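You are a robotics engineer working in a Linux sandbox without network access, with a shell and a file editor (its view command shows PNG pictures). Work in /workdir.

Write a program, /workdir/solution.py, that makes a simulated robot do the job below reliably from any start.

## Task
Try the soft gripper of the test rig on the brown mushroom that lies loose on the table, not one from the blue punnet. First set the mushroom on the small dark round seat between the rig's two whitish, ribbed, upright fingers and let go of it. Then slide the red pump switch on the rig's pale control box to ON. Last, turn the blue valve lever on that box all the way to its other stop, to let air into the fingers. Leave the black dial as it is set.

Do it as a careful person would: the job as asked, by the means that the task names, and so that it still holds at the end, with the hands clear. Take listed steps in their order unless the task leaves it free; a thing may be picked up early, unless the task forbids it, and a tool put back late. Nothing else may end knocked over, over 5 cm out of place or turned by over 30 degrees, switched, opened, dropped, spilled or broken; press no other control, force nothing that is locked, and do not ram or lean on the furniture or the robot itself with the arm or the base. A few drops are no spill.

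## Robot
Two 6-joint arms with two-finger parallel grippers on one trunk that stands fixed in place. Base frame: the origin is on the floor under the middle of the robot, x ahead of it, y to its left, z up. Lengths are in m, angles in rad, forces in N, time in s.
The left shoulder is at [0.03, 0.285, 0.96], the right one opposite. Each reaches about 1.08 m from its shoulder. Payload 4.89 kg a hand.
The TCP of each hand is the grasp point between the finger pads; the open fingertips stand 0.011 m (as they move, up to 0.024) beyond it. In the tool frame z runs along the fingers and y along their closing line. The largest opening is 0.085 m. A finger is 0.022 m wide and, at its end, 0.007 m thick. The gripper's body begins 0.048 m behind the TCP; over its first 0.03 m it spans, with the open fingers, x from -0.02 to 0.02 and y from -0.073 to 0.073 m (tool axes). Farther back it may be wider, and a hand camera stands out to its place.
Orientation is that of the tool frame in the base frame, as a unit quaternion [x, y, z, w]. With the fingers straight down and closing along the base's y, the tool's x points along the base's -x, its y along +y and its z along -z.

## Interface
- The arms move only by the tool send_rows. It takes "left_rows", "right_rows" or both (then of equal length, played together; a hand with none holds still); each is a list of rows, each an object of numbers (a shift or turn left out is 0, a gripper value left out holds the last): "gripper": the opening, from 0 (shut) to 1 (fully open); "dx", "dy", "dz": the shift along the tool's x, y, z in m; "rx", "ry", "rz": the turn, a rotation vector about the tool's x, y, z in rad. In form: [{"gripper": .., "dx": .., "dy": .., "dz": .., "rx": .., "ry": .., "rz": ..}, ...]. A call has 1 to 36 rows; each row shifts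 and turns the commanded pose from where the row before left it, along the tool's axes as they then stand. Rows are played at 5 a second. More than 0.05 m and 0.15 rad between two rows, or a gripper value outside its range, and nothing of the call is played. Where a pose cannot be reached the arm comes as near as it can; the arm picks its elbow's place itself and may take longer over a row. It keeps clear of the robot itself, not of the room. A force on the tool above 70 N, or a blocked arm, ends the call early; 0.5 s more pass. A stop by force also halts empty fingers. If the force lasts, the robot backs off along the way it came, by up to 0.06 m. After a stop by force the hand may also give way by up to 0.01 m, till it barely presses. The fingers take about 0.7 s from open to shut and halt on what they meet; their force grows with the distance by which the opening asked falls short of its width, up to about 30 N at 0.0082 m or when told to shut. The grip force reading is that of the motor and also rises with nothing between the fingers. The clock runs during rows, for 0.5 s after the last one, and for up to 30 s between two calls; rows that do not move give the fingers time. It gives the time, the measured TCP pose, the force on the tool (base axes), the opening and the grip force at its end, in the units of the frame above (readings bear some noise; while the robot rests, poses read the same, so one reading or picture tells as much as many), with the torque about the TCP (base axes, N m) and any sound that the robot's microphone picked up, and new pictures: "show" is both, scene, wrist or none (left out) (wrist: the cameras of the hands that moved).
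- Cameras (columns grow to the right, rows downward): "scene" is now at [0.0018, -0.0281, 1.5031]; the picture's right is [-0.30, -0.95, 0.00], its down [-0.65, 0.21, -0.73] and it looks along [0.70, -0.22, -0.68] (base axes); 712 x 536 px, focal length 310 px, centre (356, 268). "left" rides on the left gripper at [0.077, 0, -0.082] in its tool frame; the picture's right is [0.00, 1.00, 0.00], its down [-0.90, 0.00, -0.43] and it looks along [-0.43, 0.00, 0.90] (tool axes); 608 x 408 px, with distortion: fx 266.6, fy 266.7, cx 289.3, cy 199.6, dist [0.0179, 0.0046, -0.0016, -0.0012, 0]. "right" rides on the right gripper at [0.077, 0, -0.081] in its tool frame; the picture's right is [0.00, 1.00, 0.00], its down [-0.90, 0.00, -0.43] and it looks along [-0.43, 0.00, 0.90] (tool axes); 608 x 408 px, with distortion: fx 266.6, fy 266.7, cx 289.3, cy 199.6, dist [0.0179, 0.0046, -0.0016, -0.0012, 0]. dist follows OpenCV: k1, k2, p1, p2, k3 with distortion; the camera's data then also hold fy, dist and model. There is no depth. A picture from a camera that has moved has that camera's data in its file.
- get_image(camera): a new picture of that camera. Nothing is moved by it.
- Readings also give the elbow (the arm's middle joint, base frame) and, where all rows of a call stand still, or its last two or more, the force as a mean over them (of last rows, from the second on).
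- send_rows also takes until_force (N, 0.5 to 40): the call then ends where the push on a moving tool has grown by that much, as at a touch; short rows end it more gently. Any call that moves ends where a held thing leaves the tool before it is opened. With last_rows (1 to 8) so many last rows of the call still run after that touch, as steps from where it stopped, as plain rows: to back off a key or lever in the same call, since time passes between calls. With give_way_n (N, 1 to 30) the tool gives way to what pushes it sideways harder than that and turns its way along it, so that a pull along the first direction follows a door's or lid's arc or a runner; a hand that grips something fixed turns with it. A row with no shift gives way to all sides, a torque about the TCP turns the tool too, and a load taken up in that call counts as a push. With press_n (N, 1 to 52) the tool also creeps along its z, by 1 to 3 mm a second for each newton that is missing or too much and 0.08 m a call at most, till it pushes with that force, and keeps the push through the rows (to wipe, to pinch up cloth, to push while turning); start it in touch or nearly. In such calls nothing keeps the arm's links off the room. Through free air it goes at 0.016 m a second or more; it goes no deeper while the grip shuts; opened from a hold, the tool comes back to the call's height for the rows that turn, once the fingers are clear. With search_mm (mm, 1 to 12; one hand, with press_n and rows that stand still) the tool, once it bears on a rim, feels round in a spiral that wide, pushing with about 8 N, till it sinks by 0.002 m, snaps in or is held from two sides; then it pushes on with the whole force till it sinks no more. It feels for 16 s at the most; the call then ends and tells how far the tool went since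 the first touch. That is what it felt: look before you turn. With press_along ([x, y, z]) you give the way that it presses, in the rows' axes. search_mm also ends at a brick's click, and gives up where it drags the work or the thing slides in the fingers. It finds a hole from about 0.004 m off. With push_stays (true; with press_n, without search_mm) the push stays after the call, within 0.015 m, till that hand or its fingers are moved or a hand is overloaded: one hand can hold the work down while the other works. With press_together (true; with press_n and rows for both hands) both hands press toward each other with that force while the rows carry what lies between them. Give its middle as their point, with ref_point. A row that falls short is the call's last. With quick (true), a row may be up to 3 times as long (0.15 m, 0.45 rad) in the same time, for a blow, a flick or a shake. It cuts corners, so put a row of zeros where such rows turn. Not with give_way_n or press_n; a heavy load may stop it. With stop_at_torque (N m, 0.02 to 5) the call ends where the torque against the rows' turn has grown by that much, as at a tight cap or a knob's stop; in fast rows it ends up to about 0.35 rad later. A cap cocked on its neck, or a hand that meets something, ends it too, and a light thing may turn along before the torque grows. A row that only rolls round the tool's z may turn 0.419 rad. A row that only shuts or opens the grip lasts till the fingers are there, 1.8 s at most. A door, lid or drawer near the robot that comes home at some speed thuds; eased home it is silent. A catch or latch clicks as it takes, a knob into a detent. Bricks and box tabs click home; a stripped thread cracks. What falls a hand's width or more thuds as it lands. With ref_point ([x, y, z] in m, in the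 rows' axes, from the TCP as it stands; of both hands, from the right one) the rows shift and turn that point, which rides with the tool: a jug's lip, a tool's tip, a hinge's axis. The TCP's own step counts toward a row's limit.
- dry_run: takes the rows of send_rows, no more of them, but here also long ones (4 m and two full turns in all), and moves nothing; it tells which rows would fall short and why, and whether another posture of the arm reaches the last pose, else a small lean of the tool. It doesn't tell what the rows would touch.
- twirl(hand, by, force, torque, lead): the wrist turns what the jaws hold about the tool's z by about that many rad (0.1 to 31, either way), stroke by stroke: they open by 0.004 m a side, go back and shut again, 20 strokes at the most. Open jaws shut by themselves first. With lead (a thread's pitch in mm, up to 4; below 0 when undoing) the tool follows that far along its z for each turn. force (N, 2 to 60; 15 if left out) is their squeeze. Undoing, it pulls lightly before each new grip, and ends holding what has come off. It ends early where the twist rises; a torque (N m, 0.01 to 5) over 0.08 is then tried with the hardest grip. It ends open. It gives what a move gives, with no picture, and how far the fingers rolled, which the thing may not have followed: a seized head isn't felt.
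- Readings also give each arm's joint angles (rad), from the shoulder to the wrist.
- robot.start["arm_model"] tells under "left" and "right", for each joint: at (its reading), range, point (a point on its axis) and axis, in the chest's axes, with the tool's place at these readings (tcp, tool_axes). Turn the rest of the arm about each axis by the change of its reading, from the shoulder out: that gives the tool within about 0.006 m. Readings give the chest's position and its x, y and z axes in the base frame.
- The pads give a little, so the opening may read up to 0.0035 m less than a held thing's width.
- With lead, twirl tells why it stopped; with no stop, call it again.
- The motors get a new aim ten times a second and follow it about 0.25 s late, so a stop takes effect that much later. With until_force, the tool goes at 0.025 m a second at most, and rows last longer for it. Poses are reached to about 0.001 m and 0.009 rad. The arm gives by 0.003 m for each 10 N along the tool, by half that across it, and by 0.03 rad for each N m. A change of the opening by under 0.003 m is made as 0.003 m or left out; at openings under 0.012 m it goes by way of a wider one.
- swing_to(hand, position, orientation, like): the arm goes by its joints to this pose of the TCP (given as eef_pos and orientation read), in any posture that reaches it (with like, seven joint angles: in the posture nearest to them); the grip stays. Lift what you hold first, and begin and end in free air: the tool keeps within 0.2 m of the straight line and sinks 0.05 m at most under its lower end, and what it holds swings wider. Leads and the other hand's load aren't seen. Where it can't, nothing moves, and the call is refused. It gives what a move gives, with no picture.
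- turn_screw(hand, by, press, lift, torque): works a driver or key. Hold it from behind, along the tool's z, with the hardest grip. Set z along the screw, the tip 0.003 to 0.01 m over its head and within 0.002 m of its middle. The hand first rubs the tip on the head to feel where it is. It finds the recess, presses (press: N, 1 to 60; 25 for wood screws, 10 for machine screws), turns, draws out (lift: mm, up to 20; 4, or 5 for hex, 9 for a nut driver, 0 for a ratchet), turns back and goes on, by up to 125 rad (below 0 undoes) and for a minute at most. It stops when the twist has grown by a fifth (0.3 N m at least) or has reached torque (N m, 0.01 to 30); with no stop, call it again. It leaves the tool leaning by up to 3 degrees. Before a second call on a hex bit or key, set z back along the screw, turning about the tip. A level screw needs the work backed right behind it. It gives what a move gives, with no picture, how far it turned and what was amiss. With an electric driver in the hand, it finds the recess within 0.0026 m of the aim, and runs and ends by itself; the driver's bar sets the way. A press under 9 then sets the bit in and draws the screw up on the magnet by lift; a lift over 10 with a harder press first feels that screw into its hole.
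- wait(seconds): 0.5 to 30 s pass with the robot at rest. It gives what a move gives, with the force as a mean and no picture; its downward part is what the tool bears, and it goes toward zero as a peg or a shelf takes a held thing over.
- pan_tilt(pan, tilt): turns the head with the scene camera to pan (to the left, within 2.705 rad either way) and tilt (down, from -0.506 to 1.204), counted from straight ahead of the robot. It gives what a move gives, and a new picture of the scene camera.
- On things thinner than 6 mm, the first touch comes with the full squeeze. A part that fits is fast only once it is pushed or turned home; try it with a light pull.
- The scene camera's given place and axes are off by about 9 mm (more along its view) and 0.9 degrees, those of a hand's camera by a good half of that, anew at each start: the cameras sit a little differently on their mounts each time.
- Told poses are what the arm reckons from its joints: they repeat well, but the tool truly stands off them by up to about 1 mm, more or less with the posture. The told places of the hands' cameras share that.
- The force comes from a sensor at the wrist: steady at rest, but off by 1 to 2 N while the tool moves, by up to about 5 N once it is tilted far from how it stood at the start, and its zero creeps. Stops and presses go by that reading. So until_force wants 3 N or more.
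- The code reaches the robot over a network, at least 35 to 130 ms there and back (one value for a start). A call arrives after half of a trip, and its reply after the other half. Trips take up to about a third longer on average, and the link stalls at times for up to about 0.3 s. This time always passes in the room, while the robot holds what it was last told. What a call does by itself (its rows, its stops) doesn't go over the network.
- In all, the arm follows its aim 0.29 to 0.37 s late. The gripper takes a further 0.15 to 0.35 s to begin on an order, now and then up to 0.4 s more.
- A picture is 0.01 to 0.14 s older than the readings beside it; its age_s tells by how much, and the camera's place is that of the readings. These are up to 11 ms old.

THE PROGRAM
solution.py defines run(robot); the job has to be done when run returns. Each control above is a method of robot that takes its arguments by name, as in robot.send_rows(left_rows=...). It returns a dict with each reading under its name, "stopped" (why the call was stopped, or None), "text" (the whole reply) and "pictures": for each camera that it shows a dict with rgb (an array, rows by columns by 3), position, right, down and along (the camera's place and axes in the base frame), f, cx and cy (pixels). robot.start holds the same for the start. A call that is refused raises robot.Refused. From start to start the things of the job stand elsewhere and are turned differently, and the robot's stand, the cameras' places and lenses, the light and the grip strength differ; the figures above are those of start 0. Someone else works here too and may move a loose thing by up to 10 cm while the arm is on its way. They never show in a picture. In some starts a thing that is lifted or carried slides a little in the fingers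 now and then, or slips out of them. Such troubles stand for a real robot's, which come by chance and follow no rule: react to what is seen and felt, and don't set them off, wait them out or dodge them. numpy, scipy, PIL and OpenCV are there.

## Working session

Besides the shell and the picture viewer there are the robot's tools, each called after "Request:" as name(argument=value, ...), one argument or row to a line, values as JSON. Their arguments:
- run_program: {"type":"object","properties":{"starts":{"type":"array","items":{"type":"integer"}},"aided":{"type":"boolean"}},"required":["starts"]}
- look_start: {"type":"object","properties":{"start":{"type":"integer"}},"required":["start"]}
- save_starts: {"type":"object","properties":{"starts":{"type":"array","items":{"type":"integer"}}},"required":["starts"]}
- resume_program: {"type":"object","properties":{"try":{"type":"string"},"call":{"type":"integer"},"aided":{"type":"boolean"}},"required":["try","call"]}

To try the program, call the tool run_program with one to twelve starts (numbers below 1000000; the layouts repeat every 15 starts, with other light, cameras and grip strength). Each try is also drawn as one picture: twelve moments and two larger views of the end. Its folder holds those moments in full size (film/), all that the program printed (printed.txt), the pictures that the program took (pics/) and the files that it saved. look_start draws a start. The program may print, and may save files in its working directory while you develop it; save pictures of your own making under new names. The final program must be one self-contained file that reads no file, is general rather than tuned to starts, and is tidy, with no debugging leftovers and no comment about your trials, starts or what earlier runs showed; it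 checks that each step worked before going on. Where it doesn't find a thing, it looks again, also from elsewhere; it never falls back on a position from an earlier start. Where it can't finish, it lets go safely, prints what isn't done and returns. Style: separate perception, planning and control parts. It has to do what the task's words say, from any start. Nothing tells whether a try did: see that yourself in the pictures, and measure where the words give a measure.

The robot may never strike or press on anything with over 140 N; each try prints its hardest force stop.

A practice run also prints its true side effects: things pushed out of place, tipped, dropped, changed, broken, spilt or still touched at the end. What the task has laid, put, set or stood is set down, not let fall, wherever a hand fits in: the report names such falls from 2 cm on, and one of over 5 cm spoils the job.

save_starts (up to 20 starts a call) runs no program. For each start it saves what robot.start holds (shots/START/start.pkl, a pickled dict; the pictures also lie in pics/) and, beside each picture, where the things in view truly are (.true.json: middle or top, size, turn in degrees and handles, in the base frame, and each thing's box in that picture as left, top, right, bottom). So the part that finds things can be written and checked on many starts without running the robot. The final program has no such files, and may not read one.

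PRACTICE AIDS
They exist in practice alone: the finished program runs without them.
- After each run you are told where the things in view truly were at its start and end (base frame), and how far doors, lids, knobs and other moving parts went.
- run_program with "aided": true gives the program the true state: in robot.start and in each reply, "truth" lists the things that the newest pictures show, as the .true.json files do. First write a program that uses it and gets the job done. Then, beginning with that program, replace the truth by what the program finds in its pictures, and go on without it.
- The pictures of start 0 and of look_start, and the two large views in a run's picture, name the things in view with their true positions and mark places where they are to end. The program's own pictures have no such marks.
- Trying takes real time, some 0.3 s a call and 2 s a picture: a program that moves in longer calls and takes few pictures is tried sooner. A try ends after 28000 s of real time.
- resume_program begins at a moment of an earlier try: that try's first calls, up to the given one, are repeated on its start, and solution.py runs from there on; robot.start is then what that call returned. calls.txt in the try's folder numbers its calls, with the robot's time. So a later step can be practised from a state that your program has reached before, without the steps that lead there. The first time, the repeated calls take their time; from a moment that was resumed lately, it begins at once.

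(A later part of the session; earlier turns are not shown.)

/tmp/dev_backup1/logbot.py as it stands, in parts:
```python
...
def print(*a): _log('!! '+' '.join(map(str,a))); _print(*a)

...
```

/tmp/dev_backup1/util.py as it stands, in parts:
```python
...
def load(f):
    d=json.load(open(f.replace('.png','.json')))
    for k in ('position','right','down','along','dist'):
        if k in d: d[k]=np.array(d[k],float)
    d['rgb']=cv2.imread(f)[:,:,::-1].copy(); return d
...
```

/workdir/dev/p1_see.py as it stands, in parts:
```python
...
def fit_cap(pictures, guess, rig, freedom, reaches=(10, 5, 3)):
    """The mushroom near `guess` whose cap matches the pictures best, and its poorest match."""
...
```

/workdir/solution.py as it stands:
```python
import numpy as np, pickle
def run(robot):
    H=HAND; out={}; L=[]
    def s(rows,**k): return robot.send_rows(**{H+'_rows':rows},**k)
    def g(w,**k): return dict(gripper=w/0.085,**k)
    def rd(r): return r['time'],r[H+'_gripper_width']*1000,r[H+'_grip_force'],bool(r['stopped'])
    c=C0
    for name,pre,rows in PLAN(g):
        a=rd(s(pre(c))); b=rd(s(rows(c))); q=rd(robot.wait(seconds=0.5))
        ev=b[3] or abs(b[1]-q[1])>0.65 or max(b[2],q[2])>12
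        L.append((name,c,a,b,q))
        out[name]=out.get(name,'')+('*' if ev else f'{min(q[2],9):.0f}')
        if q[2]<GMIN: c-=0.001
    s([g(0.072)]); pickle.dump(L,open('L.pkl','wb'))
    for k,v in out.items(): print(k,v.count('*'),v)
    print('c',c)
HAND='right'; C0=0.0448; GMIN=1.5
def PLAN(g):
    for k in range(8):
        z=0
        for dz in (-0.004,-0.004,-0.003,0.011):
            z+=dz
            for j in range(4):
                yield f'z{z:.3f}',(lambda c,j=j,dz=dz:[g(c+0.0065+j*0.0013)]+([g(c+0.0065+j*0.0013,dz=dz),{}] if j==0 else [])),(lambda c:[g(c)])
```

```bash
cd /workdir; cat > dev/x10.py <<'E'
import pickle,sys
L=pickle.load(open(f'runs/{sys.argv[1]}/L.pkl','rb'))
a0,a1=int(sys.argv[2]),int(sys.argv[3])
for k,(n,c,a,b,q) in list(enumerate(L))[a0:a1]:
    ev=b[3] or abs(b[1]-q[1])>0.65 or max(b[2],q[2])>12
    print(k,n[:11],f'c={c*1000:.1f} {a[1]:.1f} dt={b[0]-a[0]:.1f} {b[1]:.1f}/{b[2]} {q[1]:.1f}/{q[2]}','S' if b[3] else '','*' if ev else '')
E
python3 dev/x10.py 028_start30 0 24; grep -n "intool" runs/015_start30/log.txt | cut -c1-170 | head; grep "#2[3-8] " runs/015_start30/log.txt | cut -c1-170
```

```text
0 z-0.004 c=44.8 52.4 dt=2.3 40.7/17.1 46.0/0.0  *
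1 z-0.004 c=43.8 52.0 dt=1.4 44.4/0.3 44.4/0.2  
2 z-0.004 c=42.8 52.0 dt=1.4 40.5/24.1 43.2/0.2  *
3 z-0.004 c=41.8 52.4 dt=1.4 42.8/0.7 42.8/0.1  
4 z-0.008 c=40.8 47.6 dt=1.2 41.6/3.1 41.6/2.8  
5 z-0.008 c=40.8 48.3 dt=2.1 42.3/0.0 42.3/0.0 S *
6 z-0.008 c=39.8 49.7 dt=1.4 40.5/2.3 40.5/2.2  
7 z-0.008 c=39.8 49.9 dt=1.2 39.1/17.6 40.5/0.2  *
8 z-0.011 c=38.8 45.3 dt=2.1 42.8/0.0 39.6/1.7 S *
9 z-0.011 c=38.8 47.1 dt=1.8 42.3/0.1 39.6/0.6 S *
10 z-0.011 c=37.8 47.6 dt=1.6 38.4/4.3 38.4/4.2  
11 z-0.011 c=37.8 48.8 dt=1.4 38.9/1.9 38.9/2.2  
12 z0.000 c=37.8 44.4 dt=1.8 40.7/0.0 38.9/1.3 S *
13 z0.000 c=36.8 44.4 dt=2.0 44.9/1.8 38.0/1.8 S *
14 z0.000 c=36.8 46.5 dt=1.4 37.5/2.6 37.5/2.8  
15 z0.000 c=36.8 47.1 dt=1.9 37.5/1.8 37.5/1.4 S *
16 z-0.004 c=35.8 42.3 dt=1.9 44.4/1.7 37.3/3.5 S *
17 z-0.004 c=35.8 43.7 dt=1.3 37.3/3.0 37.3/3.3  
18 z-0.004 c=35.8 44.9 dt=1.4 37.3/3.5 37.3/3.1  
19 z-0.004 c=35.8 46.7 dt=1.4 37.3/3.5 37.3/3.7  
20 z-0.008 c=35.8 42.8 dt=1.4 37.3/3.1 37.3/2.8  
21 z-0.008 c=35.8 43.7 dt=1.3 37.3/3.7 37.3/2.8  
22 z-0.008 c=35.8 44.9 dt=1.4 37.3/3.2 37.3/2.8  
23 z-0.008 c=35.8 46.7 dt=1.4 37.3/4.0 37.3/3.7  
26:>> resting_mushroom box c=[0.9242 0.0153 0.8198] tilt=0 az=-57 match=0.92 intool=[33.9 -0.3 124.1] true c=[0.925, 0.016, 0.819] tilt=0 (0.5s)
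31:>> fit_cap box c=[0.9237 0.0147 0.8198] tilt=0 az=-91 match=0.91 intool=[6.2 0.5 63.1] true c=[0.925, 0.016, 0.819] tilt=0 (0.0s)
35:>> fit_cap box c=[0.9246 0.0153 0.8198] tilt=0 az=90 match=0.87 intool=[1.7 -0.1 34.1] true c=[0.925, 0.016, 0.819] tilt=0 (0.0s)
39:>> fit_cap box c=[0.9247 0.0154 0.8197] tilt=1 az=96 match=0.68 intool=[-0.1 0.3 4.3] true c=[0.925, 0.016, 0.819] tilt=0 (0.0s)
46:>> fit_cap box c=[0.9259 0.0148 0.8192] tilt=6 az=89 match=0.91 intool=[-0.9 -0.6 5.1] true c=[0.925, 0.015, 0.819] tilt=0 (0.0s)
51:>> fit_cap box c=[ 0.738  -0.042   0.8888] tilt=7 az=15 match=0.99 intool=[-1.4 -1.3 5.9] true c=[0.739, -0.04, 0.889] tilt=0 (0.1s)
69:>> resting_mushroom box c=[ 0.7359 -0.0405  0.874 ] tilt=0 az=13 match=0.90 intool=[30.8 0.2 124.0] true c=[0.737, -0.04, 0.873] tilt=0 (0.5s)
93:>> fit_cap box c=[ 0.7365 -0.0399  0.8741] tilt=0 az=-16 match=0.75 intool=[32.6 -0.6 123.6] true c=[0.737, -0.04, 0.873] tilt=0 (0.0s)
  #23 send_rows {'right_rows': 9, 'until_force': 6} t=48.1 p=[0.9236, 0.0147, 0.8274] F=[-0.6, -0.5, -0.5] w=0.0725 g=0.0
  #24 wait {'seconds': 0.5} t=49.2 p=[0.9236, 0.0146, 0.8275] F=[-0.7, -0.5, -0.3] w=0.0725 g=0.1
  #25 get_image {'camera': 'right'}
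  #26 send_rows {'right_rows': 3} t=51.2 p=[0.9236, 0.0146, 0.8274] F=[-0.6, -0.5, -0.6] w=0.0492 g=0.0
  #27 send_rows {'right_rows': 3} t=52.6 p=[0.9235, 0.0146, 0.8276] F=[-0.9, -0.2, -0.1] w=0.0467 g=2.8
  #28 wait {'seconds': 0.5} t=53.7 p=[0.9235, 0.0146, 0.8276] F=[-0.4, -0.2, 0.0] w=0.0467 g=3.5
```

```bash
cd /workdir; cat > dev/x11.py <<'E'
import numpy as np, pickle
def run(robot):
    H=HAND; L=[]; rng=np.random.default_rng(2)
    def s(rows,**k): return robot.send_rows(**{H+'_rows':rows},**k)
    def g(w,**k): return dict(gripper=w/0.085,**k)
    def rd(r): return r['time'],r[H+'_gripper_width']*1000,r[H+'_grip_force'],bool(r['stopped'])
    c=C0
    if DZ: s([g(0.06,dz=DZ),{}])
    for k in range(N):
        c+=rng.uniform(0.0005,0.0009); txt=''
        for j in range(12):
            a=rd(s([g(c+0.0035)]*3)); b=rd(s([g(c)]*3)); q=rd(robot.wait(seconds=0.5))
            ev=b[3] or abs(b[1]-q[1])>0.9 or max(b[2],q[2])>12
            L.append((str(k),c,a,b,q)); f=(q[2]+b[2])/2
            txt+='*' if ev else '.'
            if not ev and f>GMIN: break
            c-=STEP
        print(f'{txt}{c*1000:.1f}/{f:.1f}',end=' ')
    s([g(0.072)]); pickle.dump(L,open('L.pkl','wb'))
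E
cat dev/x11.py > solution.py; cat >> solution.py <<'E'
HAND='right'; C0=0.0468; GMIN=1.0; DZ=-0.004; N=40; STEP=0.0004
E
```

```text
(no output)
```

Request:
resume_program(
  try="015_start30",
  call=26,
)

```text
start 30: the program ran to its end; ended at 551 s after 374 calls; force stops 0; side effects: mushroom broken; picture: runs/029_start30/film.png
truly, at the start (base frame, m): brown mushroom middle [0.925, 0.016, 0.819], turned 110.0 degrees; seat between the soft fingers top [0.739, -0.039, 0.853], turned 135.0 degrees; air pump switch middle [0.68, -0.209, 0.897], slid to 0.0 (shut 0.0, open 0.016); air valve middle [0.576, -0.116, 0.901], turned to -50.0 degrees (shut -50.0, open 50.0); tester lever middle [0.649, 0.197, 1.122], turned to -0.0 degrees (shut 0.0, open 90.0); finger rig plug middle [0.441, -0.018, 0.915], turned 135.0 degrees; pressure regulator middle [0.624, -0.161, 0.898], turned to 120.0 degrees (shut 0.0, open 270.0); force gauge middle [0.749, 0.225, 1.042], slid to -0.0 (shut 0.0, open 0.065); right soft finger tip middle [0.707, -0.006, 0.908], turned to -0.0 degrees (shut 0.0, open 40.0); finger rig cord middle [0.497, -0.015, 0.818]; right soft finger upper link middle [0.706, -0.006, 0.885], turned to -0.1 degrees (shut 0.0, open 40.0); right soft finger lower link middle [0.706, -0.006, 0.862], turned to -0.1 degrees (shut 0.0, open 40.0); right soft finger root middle [0.706, -0.006, 0.839], turned to -0.2 degrees (shut 0.0, open 40.0); air hose middle [0.657, -0.057, 0.821]; left soft finger tip middle [0.771, -0.071, 0.908], turned to -0.0 degrees (shut 0.0, open 40.0)
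truly, at the end (base frame, m): brown mushroom middle [0.927, 0.016, 0.819], turned 108.0 degrees; seat between the soft fingers top [0.739, -0.039, 0.853], turned 135.0 degrees; air pump switch middle [0.68, -0.209, 0.897], slid to 0.0 (shut 0.0, open 0.016); air valve middle [0.576, -0.116, 0.901], turned to -50.0 degrees (shut -50.0, open 50.0); left soft finger root middle [0.772, -0.072, 0.839], turned to -0.2 degrees (shut 0.0, open 40.0); left soft finger lower link middle [0.772, -0.072, 0.862], turned to -0.1 degrees (shut 0.0, open 40.0); left soft finger upper link middle [0.772, -0.072, 0.885], turned to -0.1 degrees (shut 0.0, open 40.0); left soft finger tip middle [0.771, -0.071, 0.908], turned to -0.0 degrees (shut 0.0, open 40.0); right soft finger root middle [0.706, -0.006, 0.839], turned to -0.2 degrees (shut 0.0, open 40.0); right soft finger lower link middle [0.706, -0.006, 0.862], turned to -0.1 degrees (shut 0.0, open 40.0); right soft finger upper link middle [0.706, -0.006, 0.885], turned to -0.1 degrees (shut 0.0, open 40.0); right soft finger tip middle [0.707, -0.006, 0.908], turned to -0.0 degrees (shut 0.0, open 40.0); air hose middle [0.657, -0.057, 0.821]; force gauge middle [0.749, 0.225, 1.042], slid to -0.0 (shut 0.0, open 0.065); pressure regulator middle [0.624, -0.161, 0.898], turned to 120.0 degrees (shut 0.0, open 270.0); small foam sheet middle [0.875, -0.393, 0.802], turned 135.0 degrees
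truly, parts that move: air pump switch slides from 0 (shut) to 16 (open) mm: 0 at the start, 0 to 0 on the way, 0 at the end; air valve turns from -50 (shut) to 50 (open) degrees: -50 at the start, -50 to -50 on the way, -50 at the end; tester lever turns from 0 (shut) to 90 (open) degrees: -0 at the start, -0 to -0 on the way, -0 at the end; pressure regulator turns from 0 (shut) to 270 (open) degrees: 120 at the start, 120 to 120 on the way, 120 at the end; force gauge slides from 0 (shut) to 65 (open) mm: -0 at the start, -0 to -0 on the way, -0 at the end; right soft finger tip turns from 0 (shut) to 40 (open) degrees: -0 at the start, -0 to -0 on the way, -0 at the end; right soft finger upper link turns from 0 (shut) to 40 (open) degrees: -0.1 at the start, -0.1 to -0.1 on the way, -0.1 at the end; right soft finger lower link turns from 0 (shut) to 40 (open) degrees: -0.1 at the start, -0.1 to -0.1 on the way, -0.1 at the end
...46.6/1.4 ..46.8/3.5 ...46.8/3.4 .47.4/1.1 ....46.9/1.4 ..*.....*...42.9/0.7 ..43.1/1.4 ...42.8/1.6 ..43.0/3.9 ....42.6/1.6 .43.3/1.1 ...43.1/1.4 ...42.9/2.0 ..*..42.1/1.4 ..42.4/1.1 ....41.9/1.2 ....41.6/1.4 ...41.6/1.8 ...41.5/1.6 ..41.6/1.9 ..41.9/1.4 ...41.8/1.3 ..*..41.0/1.5 ....40.6/1.4 .41.3/1.2 ....40.9/1.4 .41.6/1.5 .....40.8/1.6 ..40.9/1.9 .41.5/1.5 ....40.9/1.4 ..41.3/1.2 ....40.9/1.1 ...40.9/1.9 ..41.3/1.2 ....40.8/1.8 ..41.1/1.1 ...41.0/1.1 ....40.6/1.4 ..40.9/1.6
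```

```bash
cd /workdir; python3 dev/x10.py 029_start30 0 75
```

```text
0 0 c=47.4 51.3 dt=1.4 47.6/0.6 47.6/1.1  
1 0 c=47.0 50.4 dt=1.4 48.1/0.7 48.1/0.7  
2 0 c=46.6 50.8 dt=1.8 47.6/1.0 47.6/1.7  
3 1 c=47.2 51.3 dt=1.4 47.6/0.9 47.6/1.0  
4 1 c=46.8 50.4 dt=1.3 46.5/3.3 46.5/3.6  
5 2 c=47.6 51.3 dt=1.4 48.3/0.3 48.3/0.3  
6 2 c=47.2 51.3 dt=1.4 47.6/0.6 47.6/0.8  
7 2 c=46.8 50.4 dt=1.4 46.5/3.6 46.7/3.2  
8 3 c=47.4 51.3 dt=1.4 47.6/0.9 47.6/1.3  
9 4 c=48.1 51.5 dt=2.0 48.3/0.1 48.3/0.0  
10 4 c=47.7 51.5 dt=1.4 48.1/1.0 48.1/0.8  
11 4 c=47.3 50.8 dt=1.4 48.1/0.9 48.1/0.8  
12 4 c=46.9 50.8 dt=1.3 47.6/1.3 47.6/1.5  
13 5 c=47.7 51.3 dt=1.4 48.3/0.2 48.3/0.3  
14 5 c=47.3 51.3 dt=1.4 47.6/1.1 47.6/0.9  
15 5 c=46.9 50.4 dt=1.9 47.1/0.0 47.1/0.0 S *
16 5 c=46.5 50.4 dt=1.4 46.5/0.0 46.5/0.1  
17 5 c=46.1 49.2 dt=1.4 46.5/0.0 46.5/0.1  
18 5 c=45.7 49.2 dt=1.4 45.5/0.7 45.5/0.7  
19 5 c=45.3 48.3 dt=1.3 45.5/0.8 45.5/0.1  
20 5 c=44.9 48.8 dt=1.4 45.3/1.2 45.3/0.4  
21 5 c=44.5 48.1 dt=1.8 45.3/0.1 45.3/0.1 S *
22 5 c=44.1 48.1 dt=1.4 44.4/0.5 44.4/0.8  
23 5 c=43.7 47.1 dt=1.4 44.4/0.7 44.4/0.6  
24 5 c=43.3 47.1 dt=1.4 43.7/0.9 43.7/0.5  
25 6 c=43.5 47.6 dt=1.4 43.9/0.7 43.9/1.1  
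26 6 c=43.1 46.7 dt=1.3 43.7/1.6 43.7/1.2  
27 7 c=43.6 47.1 dt=1.4 44.4/0.0 44.4/0.3  
28 7 c=43.2 47.1 dt=1.4 43.9/0.6 43.9/1.2  
29 7 c=42.8 46.5 dt=1.4 43.7/1.6 43.7/1.7  
30 8 c=43.4 47.1 dt=1.5 43.7/1.0 43.7/1.0  
31 8 c=43.0 46.5 dt=1.4 42.8/4.4 42.8/3.4  
32 9 c=43.8 47.1 dt=1.3 44.4/0.2 44.4/0.3  
33 9 c=43.4 47.1 dt=1.3 43.7/1.5 43.7/0.5  
34 9 c=43.0 46.5 dt=1.4 43.9/0.3 43.9/0.5  
35 9 c=42.6 46.7 dt=1.6 43.7/2.1 43.7/1.1  
36 10 c=43.3 47.1 dt=1.4 43.7/1.3 43.7/0.8  
37 11 c=43.9 47.6 dt=1.3 43.9/0.3 43.9/0.5  
38 11 c=43.5 46.7 dt=1.4 43.9/0.5 43.9/0.4  
39 11 c=43.1 46.7 dt=1.4 43.7/1.0 43.7/1.8  
40 12 c=43.7 47.1 dt=1.4 44.4/0.1 44.4/0.1  
41 12 c=43.3 47.1 dt=1.3 43.9/1.1 43.9/0.8  
42 12 c=42.9 46.5 dt=1.4 43.7/2.3 43.7/1.7  
43 13 c=43.7 47.1 dt=1.4 44.4/0.1 44.4/0.4  
44 13 c=43.3 47.1 dt=1.4 43.7/0.7 43.7/1.1  
45 13 c=42.9 46.5 dt=1.9 45.5/0.0 42.8/0.5 S *
46 13 c=42.5 45.5 dt=1.4 42.8/0.5 42.8/0.6  
47 13 c=42.1 45.5 dt=1.4 42.3/1.4 42.3/1.4  
48 14 c=42.8 46.0 dt=1.4 43.2/0.1 43.2/0.1  
49 14 c=42.4 46.0 dt=1.4 42.8/0.9 42.8/1.4  
50 15 c=43.1 46.5 dt=1.4 43.7/0.1 43.7/0.1  
51 15 c=42.7 46.5 dt=1.4 42.8/0.7 42.8/0.5  
52 15 c=42.3 45.5 dt=1.3 42.8/0.1 42.8/0.8  
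53 15 c=41.9 45.5 dt=1.4 42.3/1.5 42.3/1.0  
54 16 c=42.8 46.0 dt=1.4 43.2/0.1 43.2/0.0  
55 16 c=42.4 46.0 dt=2.0 42.8/0.5 42.8/0.7  
56 16 c=42.0 45.5 dt=1.4 42.8/0.6 42.8/1.1  
57 16 c=41.6 45.5 dt=1.4 42.3/1.0 42.3/1.7  
58 17 c=42.4 46.0 dt=1.4 42.8/1.0 42.8/1.0  
59 17 c=42.0 45.3 dt=1.3 42.8/0.7 42.8/0.3  
60 17 c=41.6 45.5 dt=1.4 42.3/1.8 42.3/1.8  
61 18 c=42.3 46.0 dt=1.4 42.3/0.5 42.3/1.1  
62 18 c=41.9 45.3 dt=1.4 42.8/0.8 42.8/0.7  
63 18 c=41.5 45.5 dt=1.4 42.3/1.8 42.3/1.4  
64 19 c=42.0 46.0 dt=1.4 42.3/1.0 42.3/0.9  
65 19 c=41.6 45.3 dt=1.4 42.3/1.9 42.3/2.0  
66 20 c=42.3 46.0 dt=1.4 43.2/0.3 43.2/0.4  
67 20 c=41.9 46.0 dt=1.4 42.3/1.2 42.3/1.6  
68 21 c=42.6 46.5 dt=1.4 42.8/0.2 42.8/0.9  
69 21 c=42.2 45.5 dt=1.3 42.8/1.2 42.8/0.7  
70 21 c=41.8 45.5 dt=1.3 42.3/1.1 42.3/1.5  
71 22 c=42.6 46.0 dt=1.4 43.2/0.1 43.2/0.0  
72 22 c=42.2 46.0 dt=1.4 42.8/0.6 42.8/1.2  
73 22 c=41.8 45.3 dt=1.9 44.4/0.1 42.1/1.0 S *
74 22 c=41.4 45.5 dt=1.8 42.1/0.9 42.1/1.0  
```

```bash
cd /workdir; cat > dev/x12.py <<'E'
import numpy as np, pickle
from scipy.spatial.transform import Rotation
def run(robot):
    H=HAND; L=[]; rng=np.random.default_rng(SEED)
    def s(rows,**k): return robot.send_rows(**{H+'_rows':rows},**k)
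    def g(w,**k): return dict(gripper=w/0.085,**k)
    def rd(r): return r['time'],r[H+'_gripper_width']*1000,r[H+'_grip_force'],bool(r['stopped'])
    def grip(c,pre,move={}):
        a=rd(s([g(c+pre)]+([move,{}] if move else []))); b=rd(s([g(c)])); q=rd(robot.wait(seconds=0.5))
        return (b[3] or abs(b[1]-q[1])>0.9 or max(b[2],q[2])>16),a,b,q
    W=W0; z=0
    for k in range(N):
        dx=0
        if k%25==0:
            r=robot.wait(seconds=0.5); T=[t for t in robot.get_image(camera=H)['truth'] if t['name']=='brown mushroom']
            if T:
                R=Rotation.from_quat(r[H+'_orientation']).as_matrix(); v=(np.array(T[0]['centre'])+[0,0,0.0038]-r[H+'_eef_pos'])@R; dx=v[0]
                print(k,(v*1000).round(1).tolist(),f'W={W*1000:.1f}',end='; ')
        S=rng.choice(SS); nz=rng.choice(ZS); dy=rng.choice(DYS)*(-1)**k; pre=rng.uniform(0.006,0.010)+S
        ev,a,b,q=grip(W-S,pre,dict(dx=float(dx),dy=float(dy),dz=float(nz-z))); z=nz
        L.append(dict(k=k,W=W,S=S,z=z,dy=dy,pre=pre,ev=ev,a=a,b=b,q=q))
        c=W-S
        for j in range(10):
            if not ev and q[2]>0.9: break
            if not ev: c-=0.0007
            ev,a,b,q=grip(c,0.0035); L.append(dict(k=k,W=W,S=None,c=c,z=z,dy=0,pre=0.0035,ev=ev,a=a,b=b,q=q))
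        if q[2]<5: W=(q[1]-0.2+q[2]/2.7)/1000
        else: W=min(W,(q[1]+3)/1000)
    s([g(0.072)]); pickle.dump(L,open('L.pkl','wb'))
E
cat dev/x12.py > solution.py; cat >> solution.py <<'E'
HAND='right'; W0=0.0478; N=250; SEED=1; SS=[0.0006,0.0012,0.002,0.003,0.004]; ZS=[0,-0.002,-0.004,-0.007]; DYS=[0,0.0007,0.002]
E
cat > dev/x13.py <<'E'
import pickle,sys,numpy as np
L=pickle.load(open(f'runs/{sys.argv[1]}/L.pkl','rb'))
M=[l for l in L if l['S'] is not None]
for key in ('S','z','dy'):
    print(key,{round(v*1000,1):f"{sum(l['ev'] for l in M if abs(l[key])==v)}/{sum(1 for l in M if abs(l[key])==v)}" for v in sorted({abs(l[key]) for l in M})})
print('by time',[f"{sum(l['ev'] for l in M[i:i+25])}({M[i]['W']*1000:.0f})" for i in range(0,len(M),25)])
for S in sorted({l['S'] for l in M}):
    print('S',S,[f"{sum(l['ev'] for l in M if l['S']==S and l['z']==z)}/{sum(1 for l in M if l['S']==S and l['z']==z)}" for z in sorted({l['z'] for l in M},reverse=True)],'F',np.percentile([l['q'][2] for l in M if l['S']==S and not l['ev']] or [0],[10,50,90]).round(1))
print('measuring',sum(l['ev'] for l in L if l['S'] is None),sum(1 for l in L if l['S'] is None))
E
```

```text
(no output)
```

Request:
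resume_program(
  try="015_start30",
  call=26,
  aided=true,
)

```text
start 30: the program ran to its end; ended at 1690 s after 1137 calls; force stops 0; side effects: mushroom broken; picture: runs/030_start30/film.png
truly, at the start (base frame, m): brown mushroom middle [0.925, 0.016, 0.819], turned 110.0 degrees; seat between the soft fingers top [0.739, -0.039, 0.853], turned 135.0 degrees; air pump switch middle [0.68, -0.209, 0.897], slid to 0.0 (shut 0.0, open 0.016); air valve middle [0.576, -0.116, 0.901], turned to -50.0 degrees (shut -50.0, open 50.0); tester lever middle [0.649, 0.197, 1.122], turned to -0.0 degrees (shut 0.0, open 90.0); finger rig plug middle [0.441, -0.018, 0.915], turned 135.0 degrees; pressure regulator middle [0.624, -0.161, 0.898], turned to 120.0 degrees (shut 0.0, open 270.0); force gauge middle [0.749, 0.225, 1.042], slid to -0.0 (shut 0.0, open 0.065); right soft finger tip middle [0.707, -0.006, 0.908], turned to -0.0 degrees (shut 0.0, open 40.0); finger rig cord middle [0.497, -0.015, 0.818]; right soft finger upper link middle [0.706, -0.006, 0.885], turned to -0.1 degrees (shut 0.0, open 40.0); right soft finger lower link middle [0.706, -0.006, 0.862], turned to -0.1 degrees (shut 0.0, open 40.0); right soft finger root middle [0.706, -0.006, 0.839], turned to -0.2 degrees (shut 0.0, open 40.0); air hose middle [0.657, -0.057, 0.821]; left soft finger tip middle [0.771, -0.071, 0.908], turned to -0.0 degrees (shut 0.0, open 40.0)
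truly, at the end (base frame, m): brown mushroom middle [0.94, 0.025, 0.819], turned 105.0 degrees; seat between the soft fingers top [0.739, -0.039, 0.853], turned 135.0 degrees; air pump switch middle [0.68, -0.209, 0.897], slid to 0.0 (shut 0.0, open 0.016); air valve middle [0.576, -0.116, 0.901], turned to -50.0 degrees (shut -50.0, open 50.0); left soft finger root middle [0.772, -0.072, 0.839], turned to -0.2 degrees (shut 0.0, open 40.0); left soft finger lower link middle [0.772, -0.072, 0.862], turned to -0.1 degrees (shut 0.0, open 40.0); left soft finger upper link middle [0.772, -0.072, 0.885], turned to -0.1 degrees (shut 0.0, open 40.0); left soft finger tip middle [0.771, -0.071, 0.908], turned to -0.0 degrees (shut 0.0, open 40.0); right soft finger root middle [0.706, -0.006, 0.839], turned to -0.2 degrees (shut 0.0, open 40.0); right soft finger lower link middle [0.706, -0.006, 0.862], turned to -0.1 degrees (shut 0.0, open 40.0); right soft finger upper link middle [0.706, -0.006, 0.885], turned to -0.1 degrees (shut 0.0, open 40.0); right soft finger tip middle [0.707, -0.006, 0.908], turned to -0.0 degrees (shut 0.0, open 40.0); air hose middle [0.657, -0.057, 0.821]; force gauge middle [0.749, 0.225, 1.042], slid to -0.0 (shut 0.0, open 0.065); pressure regulator middle [0.624, -0.161, 0.898], turned to 120.0 degrees (shut 0.0, open 270.0); small foam sheet middle [0.875, -0.393, 0.802], turned 135.0 degrees
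truly, parts that move: air pump switch slides from 0 (shut) to 16 (open) mm: 0 at the start, 0 to 0 on the way, 0 at the end; air valve turns from -50 (shut) to 50 (open) degrees: -50 at the start, -50 to -50 on the way, -50 at the end; tester lever turns from 0 (shut) to 90 (open) degrees: -0 at the start, -0 to -0 on the way, -0 at the end; pressure regulator turns from 0 (shut) to 270 (open) degrees: 120 at the start, 120 to 120 on the way, 120 at the end; force gauge slides from 0 (shut) to 65 (open) mm: -0 at the start, -0 to -0 on the way, -0 at the end; right soft finger tip turns from 0 (shut) to 40 (open) degrees: -0 at the start, -0 to -0 on the way, -0 at the end; right soft finger upper link turns from 0 (shut) to 40 (open) degrees: -0.1 at the start, -0.1 to -0.1 on the way, -0.1 at the end; right soft finger lower link turns from 0 (shut) to 40 (open) degrees: -0.1 at the start, -0.1 to -0.1 on the way, -0.1 at the end
0 [0.3, -0.5, 4.9] W=47.8; 25 [-5.5, -0.9, 8.5] W=37.2; 50 [-2.2, -0.4, 12.2] W=37.5; 75 [-4.6, -0.9, 14.9] W=36.0; 100 [-2.4, -0.7, 20.0] W=36.4; 125 [-0.7, -1.0, 16.0] W=36.0; 150 [-2.0, -1.0, 15.1] W=35.2; 175 [-1.8, -0.8, 19.1] W=35.4; 200 [-2.3, -0.6, 15.6] W=35.4; 225 [-1.7, -0.7, 16.0] W=34.9;
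```

```bash
cd /workdir; python3 dev/x13.py 030_start30
```

```text
S {np.float64(0.6): '0/50', np.float64(1.2): '5/46', np.float64(2.0): '21/55', np.float64(3.0): '4/45', np.float64(4.0): '1/54'}
z {np.float64(0.0): '7/55', np.float64(2.0): '10/69', np.float64(4.0): '9/62', np.float64(7.0): '5/64'}
dy {np.float64(0.0): '11/77', np.float64(0.7): '4/69', np.float64(2.0): '16/104'}
by time ['7(48)', '2(37)', '7(37)', '1(36)', '1(36)', '4(36)', '2(35)', '4(35)', '2(35)', '1(35)']
S 0.0006 ['0/8', '0/17', '0/15', '0/10'] F [0.3 0.8 1.4]
S 0.0012 ['1/9', '2/10', '1/12', '1/15'] F [0.9 1.5 2.3]
S 0.002 ['5/11', '6/16', '7/16', '3/12'] F [2.1 2.7 3.2]
S 0.003 ['1/12', '2/12', '0/7', '1/14'] F [3.3 4.2 5.1]
S 0.004 ['0/15', '0/14', '1/12', '0/13'] F [5.  5.8 7.3]
measuring 48 122
```

```bash
cd /workdir; python3 - <<'E'
import pickle
L=pickle.load(open('runs/030_start30/L.pkl','rb'))
def p(l):
    c=l.get('c',l['W']-(l['S'] or 0)); a,b,q=l['a'],l['b'],l['q']
    print(l['k'],f"S={(l['S'] or 0)*1000:.1f} z={l['z']*1000:.0f} dy={l['dy']*1000:.1f} c={c*1000:.1f} dt={b[0]-a[0]:.1f} {b[1]:.1f}/{b[2]} {q[1]:.1f}/{q[2]}",'S' if b[3] else '','*' if l['ev'] else '')
for l in L:
    if l['k']<16: p(l)
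print()
for l in L:
    if l['k']>=16 and l['ev'] and (l['S'] or 0)>0.0025: p(l)
E
```

```text
0 S=2.0 z=-4 dy=2.0 c=45.8 dt=1.5 42.3/17.5 46.0/0.2  *
0 S=0.0 z=-4 dy=0.0 c=45.8 dt=1.6 46.0/0.0 46.0/0.0  
0 S=0.0 z=-4 dy=0.0 c=45.1 dt=1.7 45.3/0.1 45.3/0.3  
0 S=0.0 z=-4 dy=0.0 c=44.4 dt=1.7 44.9/1.0 44.9/1.2  
1 S=4.0 z=-7 dy=-2.0 c=41.1 dt=1.3 43.7/4.7 43.7/4.5  
2 S=4.0 z=-2 dy=0.0 c=41.2 dt=1.3 43.2/5.0 43.2/5.0  
3 S=4.0 z=-4 dy=-0.7 c=41.2 dt=2.1 42.3/24.4 41.6/0.4  *
3 S=0.0 z=-4 dy=0.0 c=41.2 dt=1.7 42.1/0.4 42.1/0.6  
3 S=0.0 z=-4 dy=0.0 c=40.5 dt=2.1 49.7/0.0 41.2/0.0 S *
3 S=0.0 z=-4 dy=0.0 c=40.5 dt=1.7 41.2/0.1 41.2/0.1  
3 S=0.0 z=-4 dy=0.0 c=39.8 dt=1.3 40.5/1.0 40.5/0.8  
3 S=0.0 z=-4 dy=0.0 c=39.1 dt=1.4 40.5/2.0 40.5/1.7  
4 S=4.0 z=-7 dy=2.0 c=36.9 dt=1.4 39.1/5.2 39.1/5.3  
5 S=2.0 z=-2 dy=-2.0 c=38.9 dt=2.0 39.6/0.5 39.6/1.3 S *
5 S=0.0 z=-2 dy=0.0 c=38.9 dt=1.8 41.2/1.1 39.1/0.9 S *
5 S=0.0 z=-2 dy=0.0 c=38.9 dt=1.6 39.6/1.7 39.6/1.3  
6 S=0.6 z=-2 dy=2.0 c=39.3 dt=1.4 39.6/0.7 39.6/0.2  
6 S=0.0 z=-2 dy=0.0 c=38.6 dt=1.6 39.1/1.5 39.1/1.0  
7 S=0.6 z=-7 dy=-0.0 c=38.7 dt=1.4 39.6/0.8 39.6/1.2  
8 S=0.6 z=-7 dy=0.0 c=39.2 dt=1.4 39.6/1.0 39.6/0.6  
8 S=0.0 z=-7 dy=0.0 c=38.5 dt=1.6 39.1/1.4 39.1/1.7  
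9 S=1.2 z=0 dy=-2.0 c=38.3 dt=2.0 38.9/1.7 38.9/1.0 S *
9 S=0.0 z=0 dy=0.0 c=38.3 dt=1.6 39.1/0.7 39.1/0.9  
9 S=0.0 z=0 dy=0.0 c=37.6 dt=1.2 38.9/2.0 38.9/1.8  
10 S=0.6 z=-4 dy=0.0 c=38.8 dt=1.4 39.6/0.3 39.6/0.5  
10 S=0.0 z=-4 dy=0.0 c=38.1 dt=2.2 38.9/1.3 38.9/1.7 S *
10 S=0.0 z=-4 dy=0.0 c=38.1 dt=1.6 38.9/1.5 38.9/0.7  
10 S=0.0 z=-4 dy=0.0 c=37.4 dt=1.4 38.4/1.5 38.4/1.8  
11 S=2.0 z=-4 dy=-0.0 c=36.9 dt=1.6 38.4/2.4 38.4/2.3  
12 S=2.0 z=-4 dy=0.0 c=37.1 dt=1.4 38.0/3.2 38.0/3.1  
13 S=0.6 z=-2 dy=-2.0 c=38.3 dt=1.3 38.9/0.4 38.9/0.7  
13 S=0.0 z=-2 dy=0.0 c=37.6 dt=1.7 38.4/1.4 38.4/1.5  
14 S=3.0 z=-7 dy=0.7 c=35.8 dt=1.2 38.0/3.8 38.0/3.6  
15 S=0.6 z=-7 dy=-0.7 c=38.5 dt=1.4 38.9/1.4 38.9/1.3  

24 S=3.0 z=-2 dy=2.0 c=34.5 dt=2.0 36.3/4.8 36.1/2.7 S *
131 S=3.0 z=-2 dy=-0.0 c=33.1 dt=2.2 37.3/0.1 34.7/3.7  *
214 S=3.0 z=-7 dy=0.0 c=32.6 dt=2.3 34.0/4.9 34.0/4.3 S *
230 S=3.0 z=0 dy=2.0 c=32.4 dt=2.2 34.5/4.3 34.0/3.7 S *
```

```bash
cd /workdir; python3 - <<'E'
import glob,re
for f in sorted(glob.glob('runs/0*/log.txt')):
    if not re.search(r'runs/(008|009|010|011|015)',f): continue
    lines=open(f).read().split('\n'); out=[]
    for i,l in enumerate(lines):
        m=re.search(r'^>> fit_cap.*tilt=(\d+).*intool=\[(\S+) (\S+) (\S+)\]',l)
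        if m and float(m[4])<16 and i>2 and re.search(r'w=0\.07',lines[i-2]):
            s=f"t{m[1]} x{m[2]} y{m[3]} z{m[4]}:"
            for l2 in lines[i+1:i+30]:
                if 'get_image' in l2: break
                w=re.search(r'w=(\S+) g=(\S+)',l2)
                if w and 'send_rows' in l2: s+=f" {float(w[1])*1000:.1f}/{w[2]}"+('*' if 'left the tool' in l2 else '')
            print(f[5:-8],s[:170])
E
```

```text
008_start10 t0 x0.9 y0.5 z6.7: 50.5/0.1 45.9/4.9 45.9/4.7
008_start13 t1 x-1.5 y1.2 z14.5: 50.0/0.0 45.5/4.6 45.1/5.3
008_start13 t1 x0.2 y0.6 z5.9: 50.3/0.0 45.9/4.9 45.5/4.6
008_start3 t1 x1.2 y-0.8 z5.2: 50.4/0.1 45.1/5.1 45.1/4.9
008_start3 t1 x-0.1 y-0.6 z5.1: 50.4/0.0 45.5/5.0 45.5/5.2
008_start3 t52 x-0.3 y-0.5 z14.9: 50.4/0.0 45.5/5.9 45.5/5.8
008_start7 t1 x1.3 y0.5 z5.2: 50.4/0.1 44.7/4.3 44.7/4.1
008_start7 t0 x-0.3 y0.0 z5.2: 50.4/0.0 45.1/5.5 45.1/4.7
008_start7 t0 x-0.5 y0.3 z5.5: 50.4/0.0 45.1/4.7 45.1/4.9
008_start7 t0 x-0.3 y-0.3 z5.3: 50.4/0.0 45.6/5.2 45.6/5.4
008_start7 t0 x-0.3 y0.5 z6.2: 72.9/0.2 72.9/0.0
008_start7 t0 x0.1 y1.7 z5.3: 72.9/0.1 72.9/0.0
008_start7 t0 x0.2 y-0.2 z9.1: 50.8/0.1 45.1/5.8 45.1/5.8
008_start7 t0 x1.4 y0.2 z9.9: 50.8/0.0 44.7/6.5 44.7/6.4
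008_start7 t0 x0.3 y0.1 z10.0: 50.8/0.1 45.1/8.8 45.1/8.6
008_start7 t1 x2.1 y0.0 z5.2: 50.4/0.0 45.6/7.1 45.6/6.2
009_start2 t0 x-0.0 y0.3 z5.0: 50.4/0.1 45.6/5.8
009_start6 t1 x0.2 y0.8 z12.7: 50.0/0.1 45.2/4.2
009_start7 t0 x-0.0 y-0.3 z4.7: 50.4/0.1 44.7/4.2
009_start7 t51 x0.7 y-0.2 z14.3: 50.4/0.0 45.6/5.5
009_start7 t164 x-0.1 y0.8 z14.2: 50.8/0.0 45.6/5.7
009_start8 t1 x-0.5 y0.1 z11.5: 49.9/0.0 45.6/4.9
009_start8 t52 x-0.2 y0.2 z14.5: 49.9/0.1 45.6/6.7
009_start8 t0 x-0.0 y-0.8 z4.6: 51.2/0.1 45.6/6.9
010_start11 t0 x0.8 y-0.6 z3.6: 50.3/0.1 45.6/5.9
010_start12 t1 x-0.2 y0.5 z3.4: 50.5/0.2 45.5/6.4
010_start14 t51 x-0.9 y-0.6 z8.2: 50.4/0.0 45.2/4.4
010_start4 t0 x0.9 y1.0 z7.9: 50.5/0.1 45.5/6.3
010_start5 t0 x0.2 y0.1 z3.6: 50.4/0.0 45.5/7.0
010_start5 t25 x0.7 y-0.5 z4.2: 72.4/0.1 72.4/0.0
010_start5 t51 x0.4 y-0.3 z7.3: 50.4/0.0 45.1/4.2
010_start5 t179 x0.4 y-0.5 z14.1: 50.4/0.0 46.0/6.8
010_start5 t180 x0.1 y-0.3 z8.4: 50.4/0.0 45.5/5.8
010_start5 t180 x0.3 y-0.5 z10.0: 50.4/0.0 46.0/5.6
010_start5 t180 x-0.7 y0.1 z8.8: 50.8/0.1 51.3/1.8*
010_start7 t52 x0.5 y0.6 z9.8: 50.4/0.0 45.6/6.0
010_start9 t0 x0.3 y0.1 z3.8: 50.4/0.0 46.0/5.8
011_start15 t1 x-0.1 y-0.5 z7.0: 50.5/0.1 45.5/5.5
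011_start16 t1 x0.1 y0.4 z3.6: 50.5/0.1 45.6/4.6
011_start18 t1 x0.1 y-0.1 z3.9: 50.5/0.1 45.3/5.2
011_start20 t10 x0.6 y0.0 z4.6: 50.4/0.2 46.4/4.9
011_start28 t52 x-0.1 y1.1 z5.8: 51.2/0.0 52.7/0.1* 41.5/2.5* 72.0/0.0 72.0/0.1 72.0/0.0
011_start28 t54 x-0.9 y0.7 z6.5: 50.8/0.1 44.0/0.0 41.3/1.3* 72.0/0.1 72.0/0.0 72.0/0.1
011_start28 t56 x-2.9 y0.8 z7.9: 50.8/0.0 44.0/0.1 41.3/0.3 72.0/0.0 72.0/0.0 72.0/0.0
011_start28 t56 x-1.9 y1.8 z7.2: 51.2/0.1 44.0/0.1 41.5/0.5 72.5/0.1 72.5/0.0 72.5/0.1
011_start28 t55 x-0.7 y1.3 z6.5: 50.5/0.0 43.2/0.1 41.3/1.8 72.0/0.0 72.0/0.1 72.0/0.0
011_start28 t55 x-2.0 y1.6 z6.8: 50.8/0.0 44.0/0.5 41.3/1.1 72.0/0.1 72.0/0.1 72.0/0.0
011_start28 t54 x-3.0 y0.1 z7.5: 51.2/0.0 44.0/0.1 41.3/2.1
011_start28 t52 x0.5 y0.6 z6.6: 50.8/0.1 44.0/0.1 41.5/2.7*
011_start28 t0 x-0.4 y-1.0 z3.4: 50.8/0.0 44.7/2.6
015_start21 t1 x-1.3 y0.4 z11.7: 48.1/0.0 45.1/0.0* 48.1/0.3 44.0/0.0 47.3/0.1 43.5/0.4 46.4/0.1 42.4/0.1* 45.6/0.1 42.1/0.7 44.8/0.0 41.6/1.2
015_start23 t1 x0.8 y-0.0 z4.2: 49.3/0.0 46.5/1.8
015_start23 t180 x1.0 y-0.2 z8.9: 49.3/0.0 46.8/2.7
015_start28 t0 x-0.4 y-0.2 z4.3: 49.3/0.2 46.5/2.0
015_start28 t1 x1.0 y0.1 z4.1: 48.8/0.0 46.7/2.9
015_start30 t1 x-0.1 y0.3 z4.3: 49.2/0.0 46.7/2.8
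015_start35 t1 x0.5 y-0.3 z4.1: 48.4/0.2 46.5/2.6*
015_start43 t0 x0.8 y-0.4 z4.5: 49.1/0.0 46.3/2.5
015_start43 t1 x-0.0 y0.3 z4.1: 48.9/0.0 46.3/3.3
015_start43 t52 x0.9 y-0.8 z8.5: 48.9/0.1 46.3/3.1
015_start43 t1 x1.1 y-0.1 z4.1: 48.9/0.1 46.1/2.5
```

```bash
cd /workdir; cat > dev/x14.py <<'E'
import numpy as np, pickle
from scipy.spatial.transform import Rotation
def run(robot):
    H=HAND; L=[]; rng=np.random.default_rng(SEED)
    def s(rows,**k): return robot.send_rows(**{H+'_rows':rows},**k)
    def g(w,**k): return dict(gripper=w/0.085,**k)
    def rd(r): return r['time'],r[H+'_gripper_width']*1000,r[H+'_grip_force'],bool(r['stopped'])
    W=W0; k=0; nev=0; v0=None
    for S,n in SS:
        print(f'\nS={S}',end=' ')
        for j in range(n):
            d=np.zeros(3)
            if k%15==0:
                r=robot.wait(seconds=0.5); T=[t for t in robot.get_image(camera=H)['truth'] if t['name']=='brown mushroom']
                if T:
                    R=Rotation.from_quat(r[H+'_orientation']).as_matrix(); v=(np.array(T[0]['centre'])-r[H+'_eef_pos'])@R
                    if v0 is None: v0=v
                    d=(v-v0)*[1,0,1]
            k+=1; d[1]=rng.uniform(0,0.001)*(-1)**k
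            c=W-S+rng.uniform(-0.0003,0.0003)
            a=rd(s([g(W+rng.uniform(0.003,0.005)),dict(zip(('dx','dy','dz'),map(float,d))),{}])); b=rd(s([g(c)])); q=rd(robot.wait(seconds=0.5))
            ev=b[3] or abs(b[1]-q[1])>0.9 or max(b[2],q[2])>18
            L.append((str(S),c,a,b,q))
            print(f'[*{q[1]:.1f}/{q[2]}]' if ev else f'({q[1]:.1f}/{q[2]})' if j%15==0 else '.',end='')
            if ev and q[2]<2.5: nev+=1; W=q[1]/1000+0.0002
            if nev==3: break
        if nev==3: break
    s([g(0.072)]); pickle.dump(L,open('L.pkl','wb'))
E
cat dev/x14.py > solution.py; cat >> solution.py <<'E'
HAND='right'; W0=0.0474; SEED=1; SS=[(0.0055,60),(0.0047,60),(0.004,60),(0.0033,45),(0.0026,45)]
E
```

```text
(no output)
```

Request:
resume_program(
  try="011_start28",
  call=40,
  aided=true,
)

```text
start 28: the program ran to its end; ended at 934 s after 570 calls; force stops 0; side effects: mushroom broken; picture: runs/031_start28/film.png
truly, at the start (base frame, m): brown mushroom middle [1.023, 0.027, 0.819], turned -4.0 degrees; seat between the soft fingers top [0.668, 0.032, 0.853], turned 135.0 degrees; air pump switch middle [0.609, -0.138, 0.897], slid to 0.0 (shut 0.0, open 0.016); air valve middle [0.505, -0.046, 0.901], turned to -50.0 degrees (shut -50.0, open 50.0); tester lever middle [0.578, 0.268, 1.122], turned to -0.0 degrees (shut 0.0, open 90.0); force gauge middle [0.678, 0.296, 1.042], slid to -0.0 (shut 0.0, open 0.065); right soft finger tip middle [0.636, 0.064, 0.908], turned to -0.0 degrees (shut 0.0, open 40.0); finger rig plug middle [0.37, 0.052, 0.915], turned 135.0 degrees; right soft finger upper link middle [0.635, 0.065, 0.885], turned to -0.1 degrees (shut 0.0, open 40.0); right soft finger lower link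 middle [0.635, 0.065, 0.862], turned to -0.1 degrees (shut 0.0, open 40.0); right soft finger root middle [0.635, 0.065, 0.839], turned to -0.2 degrees (shut 0.0, open 40.0); left soft finger tip middle [0.701, -0.001, 0.908], turned to -0.0 degrees (shut 0.0, open 40.0); finger rig cord middle [0.426, 0.056, 0.818]; left soft finger upper link middle [0.701, -0.001, 0.885], turned to -0.1 degrees (shut 0.0, open 40.0); pressure regulator middle [0.553, -0.091, 0.898], turned to 120.0 degrees (shut 0.0, open 270.0); air hose middle [0.587, 0.014, 0.821]
truly, at the end (base frame, m): brown mushroom middle [0.976, -0.009, 0.818], turned -5.0 degrees; seat between the soft fingers top [0.668, 0.032, 0.853], turned 135.0 degrees; air pump switch middle [0.609, -0.138, 0.897], slid to 0.0 (shut 0.0, open 0.016); air valve middle [0.505, -0.046, 0.901], turned to -50.0 degrees (shut -50.0, open 50.0); left soft finger root middle [0.701, -0.001, 0.839], turned to -0.2 degrees (shut 0.0, open 40.0); left soft finger lower link middle [0.701, -0.001, 0.862], turned to -0.1 degrees (shut 0.0, open 40.0); left soft finger upper link middle [0.701, -0.001, 0.885], turned to -0.1 degrees (shut 0.0, open 40.0); left soft finger tip middle [0.701, -0.001, 0.908], turned to -0.0 degrees (shut 0.0, open 40.0); right soft finger root middle [0.635, 0.065, 0.839], turned to -0.2 degrees (shut 0.0, open 40.0); right soft finger lower link middle [0.635, 0.065, 0.862], turned to -0.1 degrees (shut 0.0, open 40.0); right soft finger upper link middle [0.635, 0.065, 0.885], turned to -0.1 degrees (shut 0.0, open 40.0); right soft finger tip middle [0.636, 0.064, 0.908], turned to -0.0 degrees (shut 0.0, open 40.0); small foam sheet middle [0.804, -0.322, 0.802], turned 135.0 degrees; lime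 middle [1.232, -0.27, 0.824]; tester lever middle [0.578, 0.268, 1.122], turned to -0.0 degrees (shut 0.0, open 90.0); air hose middle [0.587, 0.014, 0.821]
truly, parts that move: air pump switch slides from 0 (shut) to 16 (open) mm: 0 at the start, 0 to 0 on the way, 0 at the end; air valve turns from -50 (shut) to 50 (open) degrees: -50 at the start, -50 to -50 on the way, -50 at the end; tester lever turns from 0 (shut) to 90 (open) degrees: -0 at the start, -0 to -0 on the way, -0 at the end; force gauge slides from 0 (shut) to 65 (open) mm: -0 at the start, -0 to -0 on the way, -0 at the end; right soft finger tip turns from 0 (shut) to 40 (open) degrees: -0 at the start, -0 to -0 on the way, -0 at the end; right soft finger upper link turns from 0 (shut) to 40 (open) degrees: -0.1 at the start, -0.1 to -0.1 on the way, -0.1 at the end; right soft finger lower link turns from 0 (shut) to 40 (open) degrees: -0.1 at the start, -0.1 to -0.1 on the way, -0.1 at the end; right soft finger root turns from 0 (shut) to 40 (open) degrees: -0.2 at the start, -0.2 to -0.2 on the way, -0.2 at the end

S=0.0055 (44.7/7.0)..............(44.5/8.5)..............(44.7/8.9)..............(44.7/7.2)..............
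S=0.0047 [*43.5/0.6]..............(41.3/8.9)..............(41.5/7.2)..............(42.0/6.5)..............
S=0.004 (41.5/5.8).[*42.5/5.3][*40.5/4.2]...........(40.8/3.2).[*40.8/2.0]............(39.5/5.5)..............(39.3/5.4).......[*38.5/2.5]......
S=0.0033 [*38.7/1.6]
```

```bash
cd /workdir; python3 - <<'E'
import pickle,numpy as np
L=pickle.load(open('runs/030_start30/L.pkl','rb'))
R=np.array([(l['q'][1]-1000*l.get('c',l['W']-(l['S'] or 0)),l['q'][2],l['ev'],l['b'][0]-l['a'][0],l['pre']*1000,l['S'] is None) for l in L if l['k']>=50],float)
print('shortfall'); 
for a in np.arange(0,3.5,0.25):
    m=(R[:,0]>=a)&(R[:,0]<a+.25); print(f'{a:.2f} {int(R[m,2].sum())}/{m.sum()}',end='; ')
print('\nforce')
for a in np.arange(0,8,0.5):
    m=(R[:,1]>=a)&(R[:,1]<a+.5); print(f'{a:.2f} {int(R[m,2].sum())}/{m.sum()}',end='; ')
print('\nevent samples (dt, w-c, g)')
E=sorted((round(l['b'][0]-l['a'][0],1),round(l['b'][1]-1000*l.get('c',l['W']-(l['S'] or 0)),1),l['b'][2],'S'*l['b'][3]) for l in L if l['ev'])
print(' '.join(f'{a}:{b}/{c}{d}' for a,b,c,d in E))
print('non-event dt',np.unique(R[R[:,2]==0,3].round(1),return_counts=True))
E
```

```text
shortfall
0.00 0/1; 0.25 0/17; 0.50 4/45; 0.75 16/50; 1.00 9/46; 1.25 7/22; 1.50 3/18; 1.75 1/17; 2.00 2/16; 2.25 1/11; 2.50 0/19; 2.75 0/6; 3.00 0/0; 3.25 0/0; 
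force
0.00 5/15; 0.50 3/20; 1.00 4/36; 1.50 12/32; 2.00 10/37; 2.50 4/26; 3.00 1/18; 3.50 4/18; 4.00 1/11; 4.50 0/12; 5.00 0/12; 5.50 0/14; 6.00 0/5; 6.50 0/6; 7.00 0/3; 7.50 0/3; 
event samples (dt, w-c, g)
1.2:-1.5/26.9 1.2:-1.1/26.2 1.2:0.0/10.4 1.3:-1.5/25.8 1.4:-1.2/24.9 1.4:-1.2/26.2 1.5:-3.5/17.5 1.6:-1.5/6.5 1.6:0.4/1.7 1.6:2.9/0.0 1.6:2.9/0.0 1.6:3.5/0.1 1.6:3.6/0.1 1.6:3.7/0.0 1.6:3.7/0.0 1.6:3.7/0.2 1.6:4.1/0.2 1.6:10.1/0.1 1.7:1.0/1.1S 1.7:2.7/0.0 1.7:2.8/0.1 1.7:2.8/0.2 1.7:2.9/0.2 1.7:3.9/0.0 1.7:4.0/0.1 1.7:4.1/0.1 1.7:9.5/0.1 1.8:0.8/2.3S 1.8:1.8/1.9S 1.8:2.1/5.8S 1.8:2.3/1.1S 1.8:2.4/0.0S 1.8:3.0/0.1S 1.8:9.8/0.5S 1.9:0.6/1.4S 1.9:0.6/18.3S 1.9:0.9/2.0S 1.9:0.9/2.6S 1.9:1.0/3.0S 1.9:1.0/3.4S 1.9:1.1/1.7S 1.9:1.1/2.0S 1.9:1.3/2.2S 1.9:1.3/2.4S 1.9:2.0/1.3S 1.9:2.2/1.3S 1.9:2.7/0.1S 1.9:2.9/0.2S 1.9:3.9/0.4S 1.9:8.1/1.1S 1.9:9.3/0.0S 2.0:0.6/1.7S 2.0:0.7/0.5S 2.0:1.1/2.1S 2.0:1.5/3.5S 2.0:1.7/1.7S 2.0:1.8/0.0S 2.0:1.8/4.8S 2.0:6.5/2.2S 2.0:8.8/2.0S 2.0:9.6/0.1S 2.0:10.3/0.1S 2.1:-1.1/25.1 2.1:1.1/24.4 2.1:1.6/3.6S 2.1:2.9/0.1S 2.1:8.1/1.5S 2.1:9.2/0.0S 2.1:9.7/0.0S 2.1:10.0/0.0S 2.2:0.8/1.3S 2.2:1.2/3.0S 2.2:1.7/5.4S 2.2:2.0/5.3S 2.2:2.1/4.3S 2.2:2.6/0.0S 2.2:4.2/0.1 2.3:1.4/4.9S 2.7:1.3/3.5S
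non-event dt (array([1.1, 1.2, 1.3, 1.4, 1.6, 1.7, 2.1, 2.3, 2.4]), array([  6,  17,  15, 138,  28,  17,   2,   1,   2]))
```

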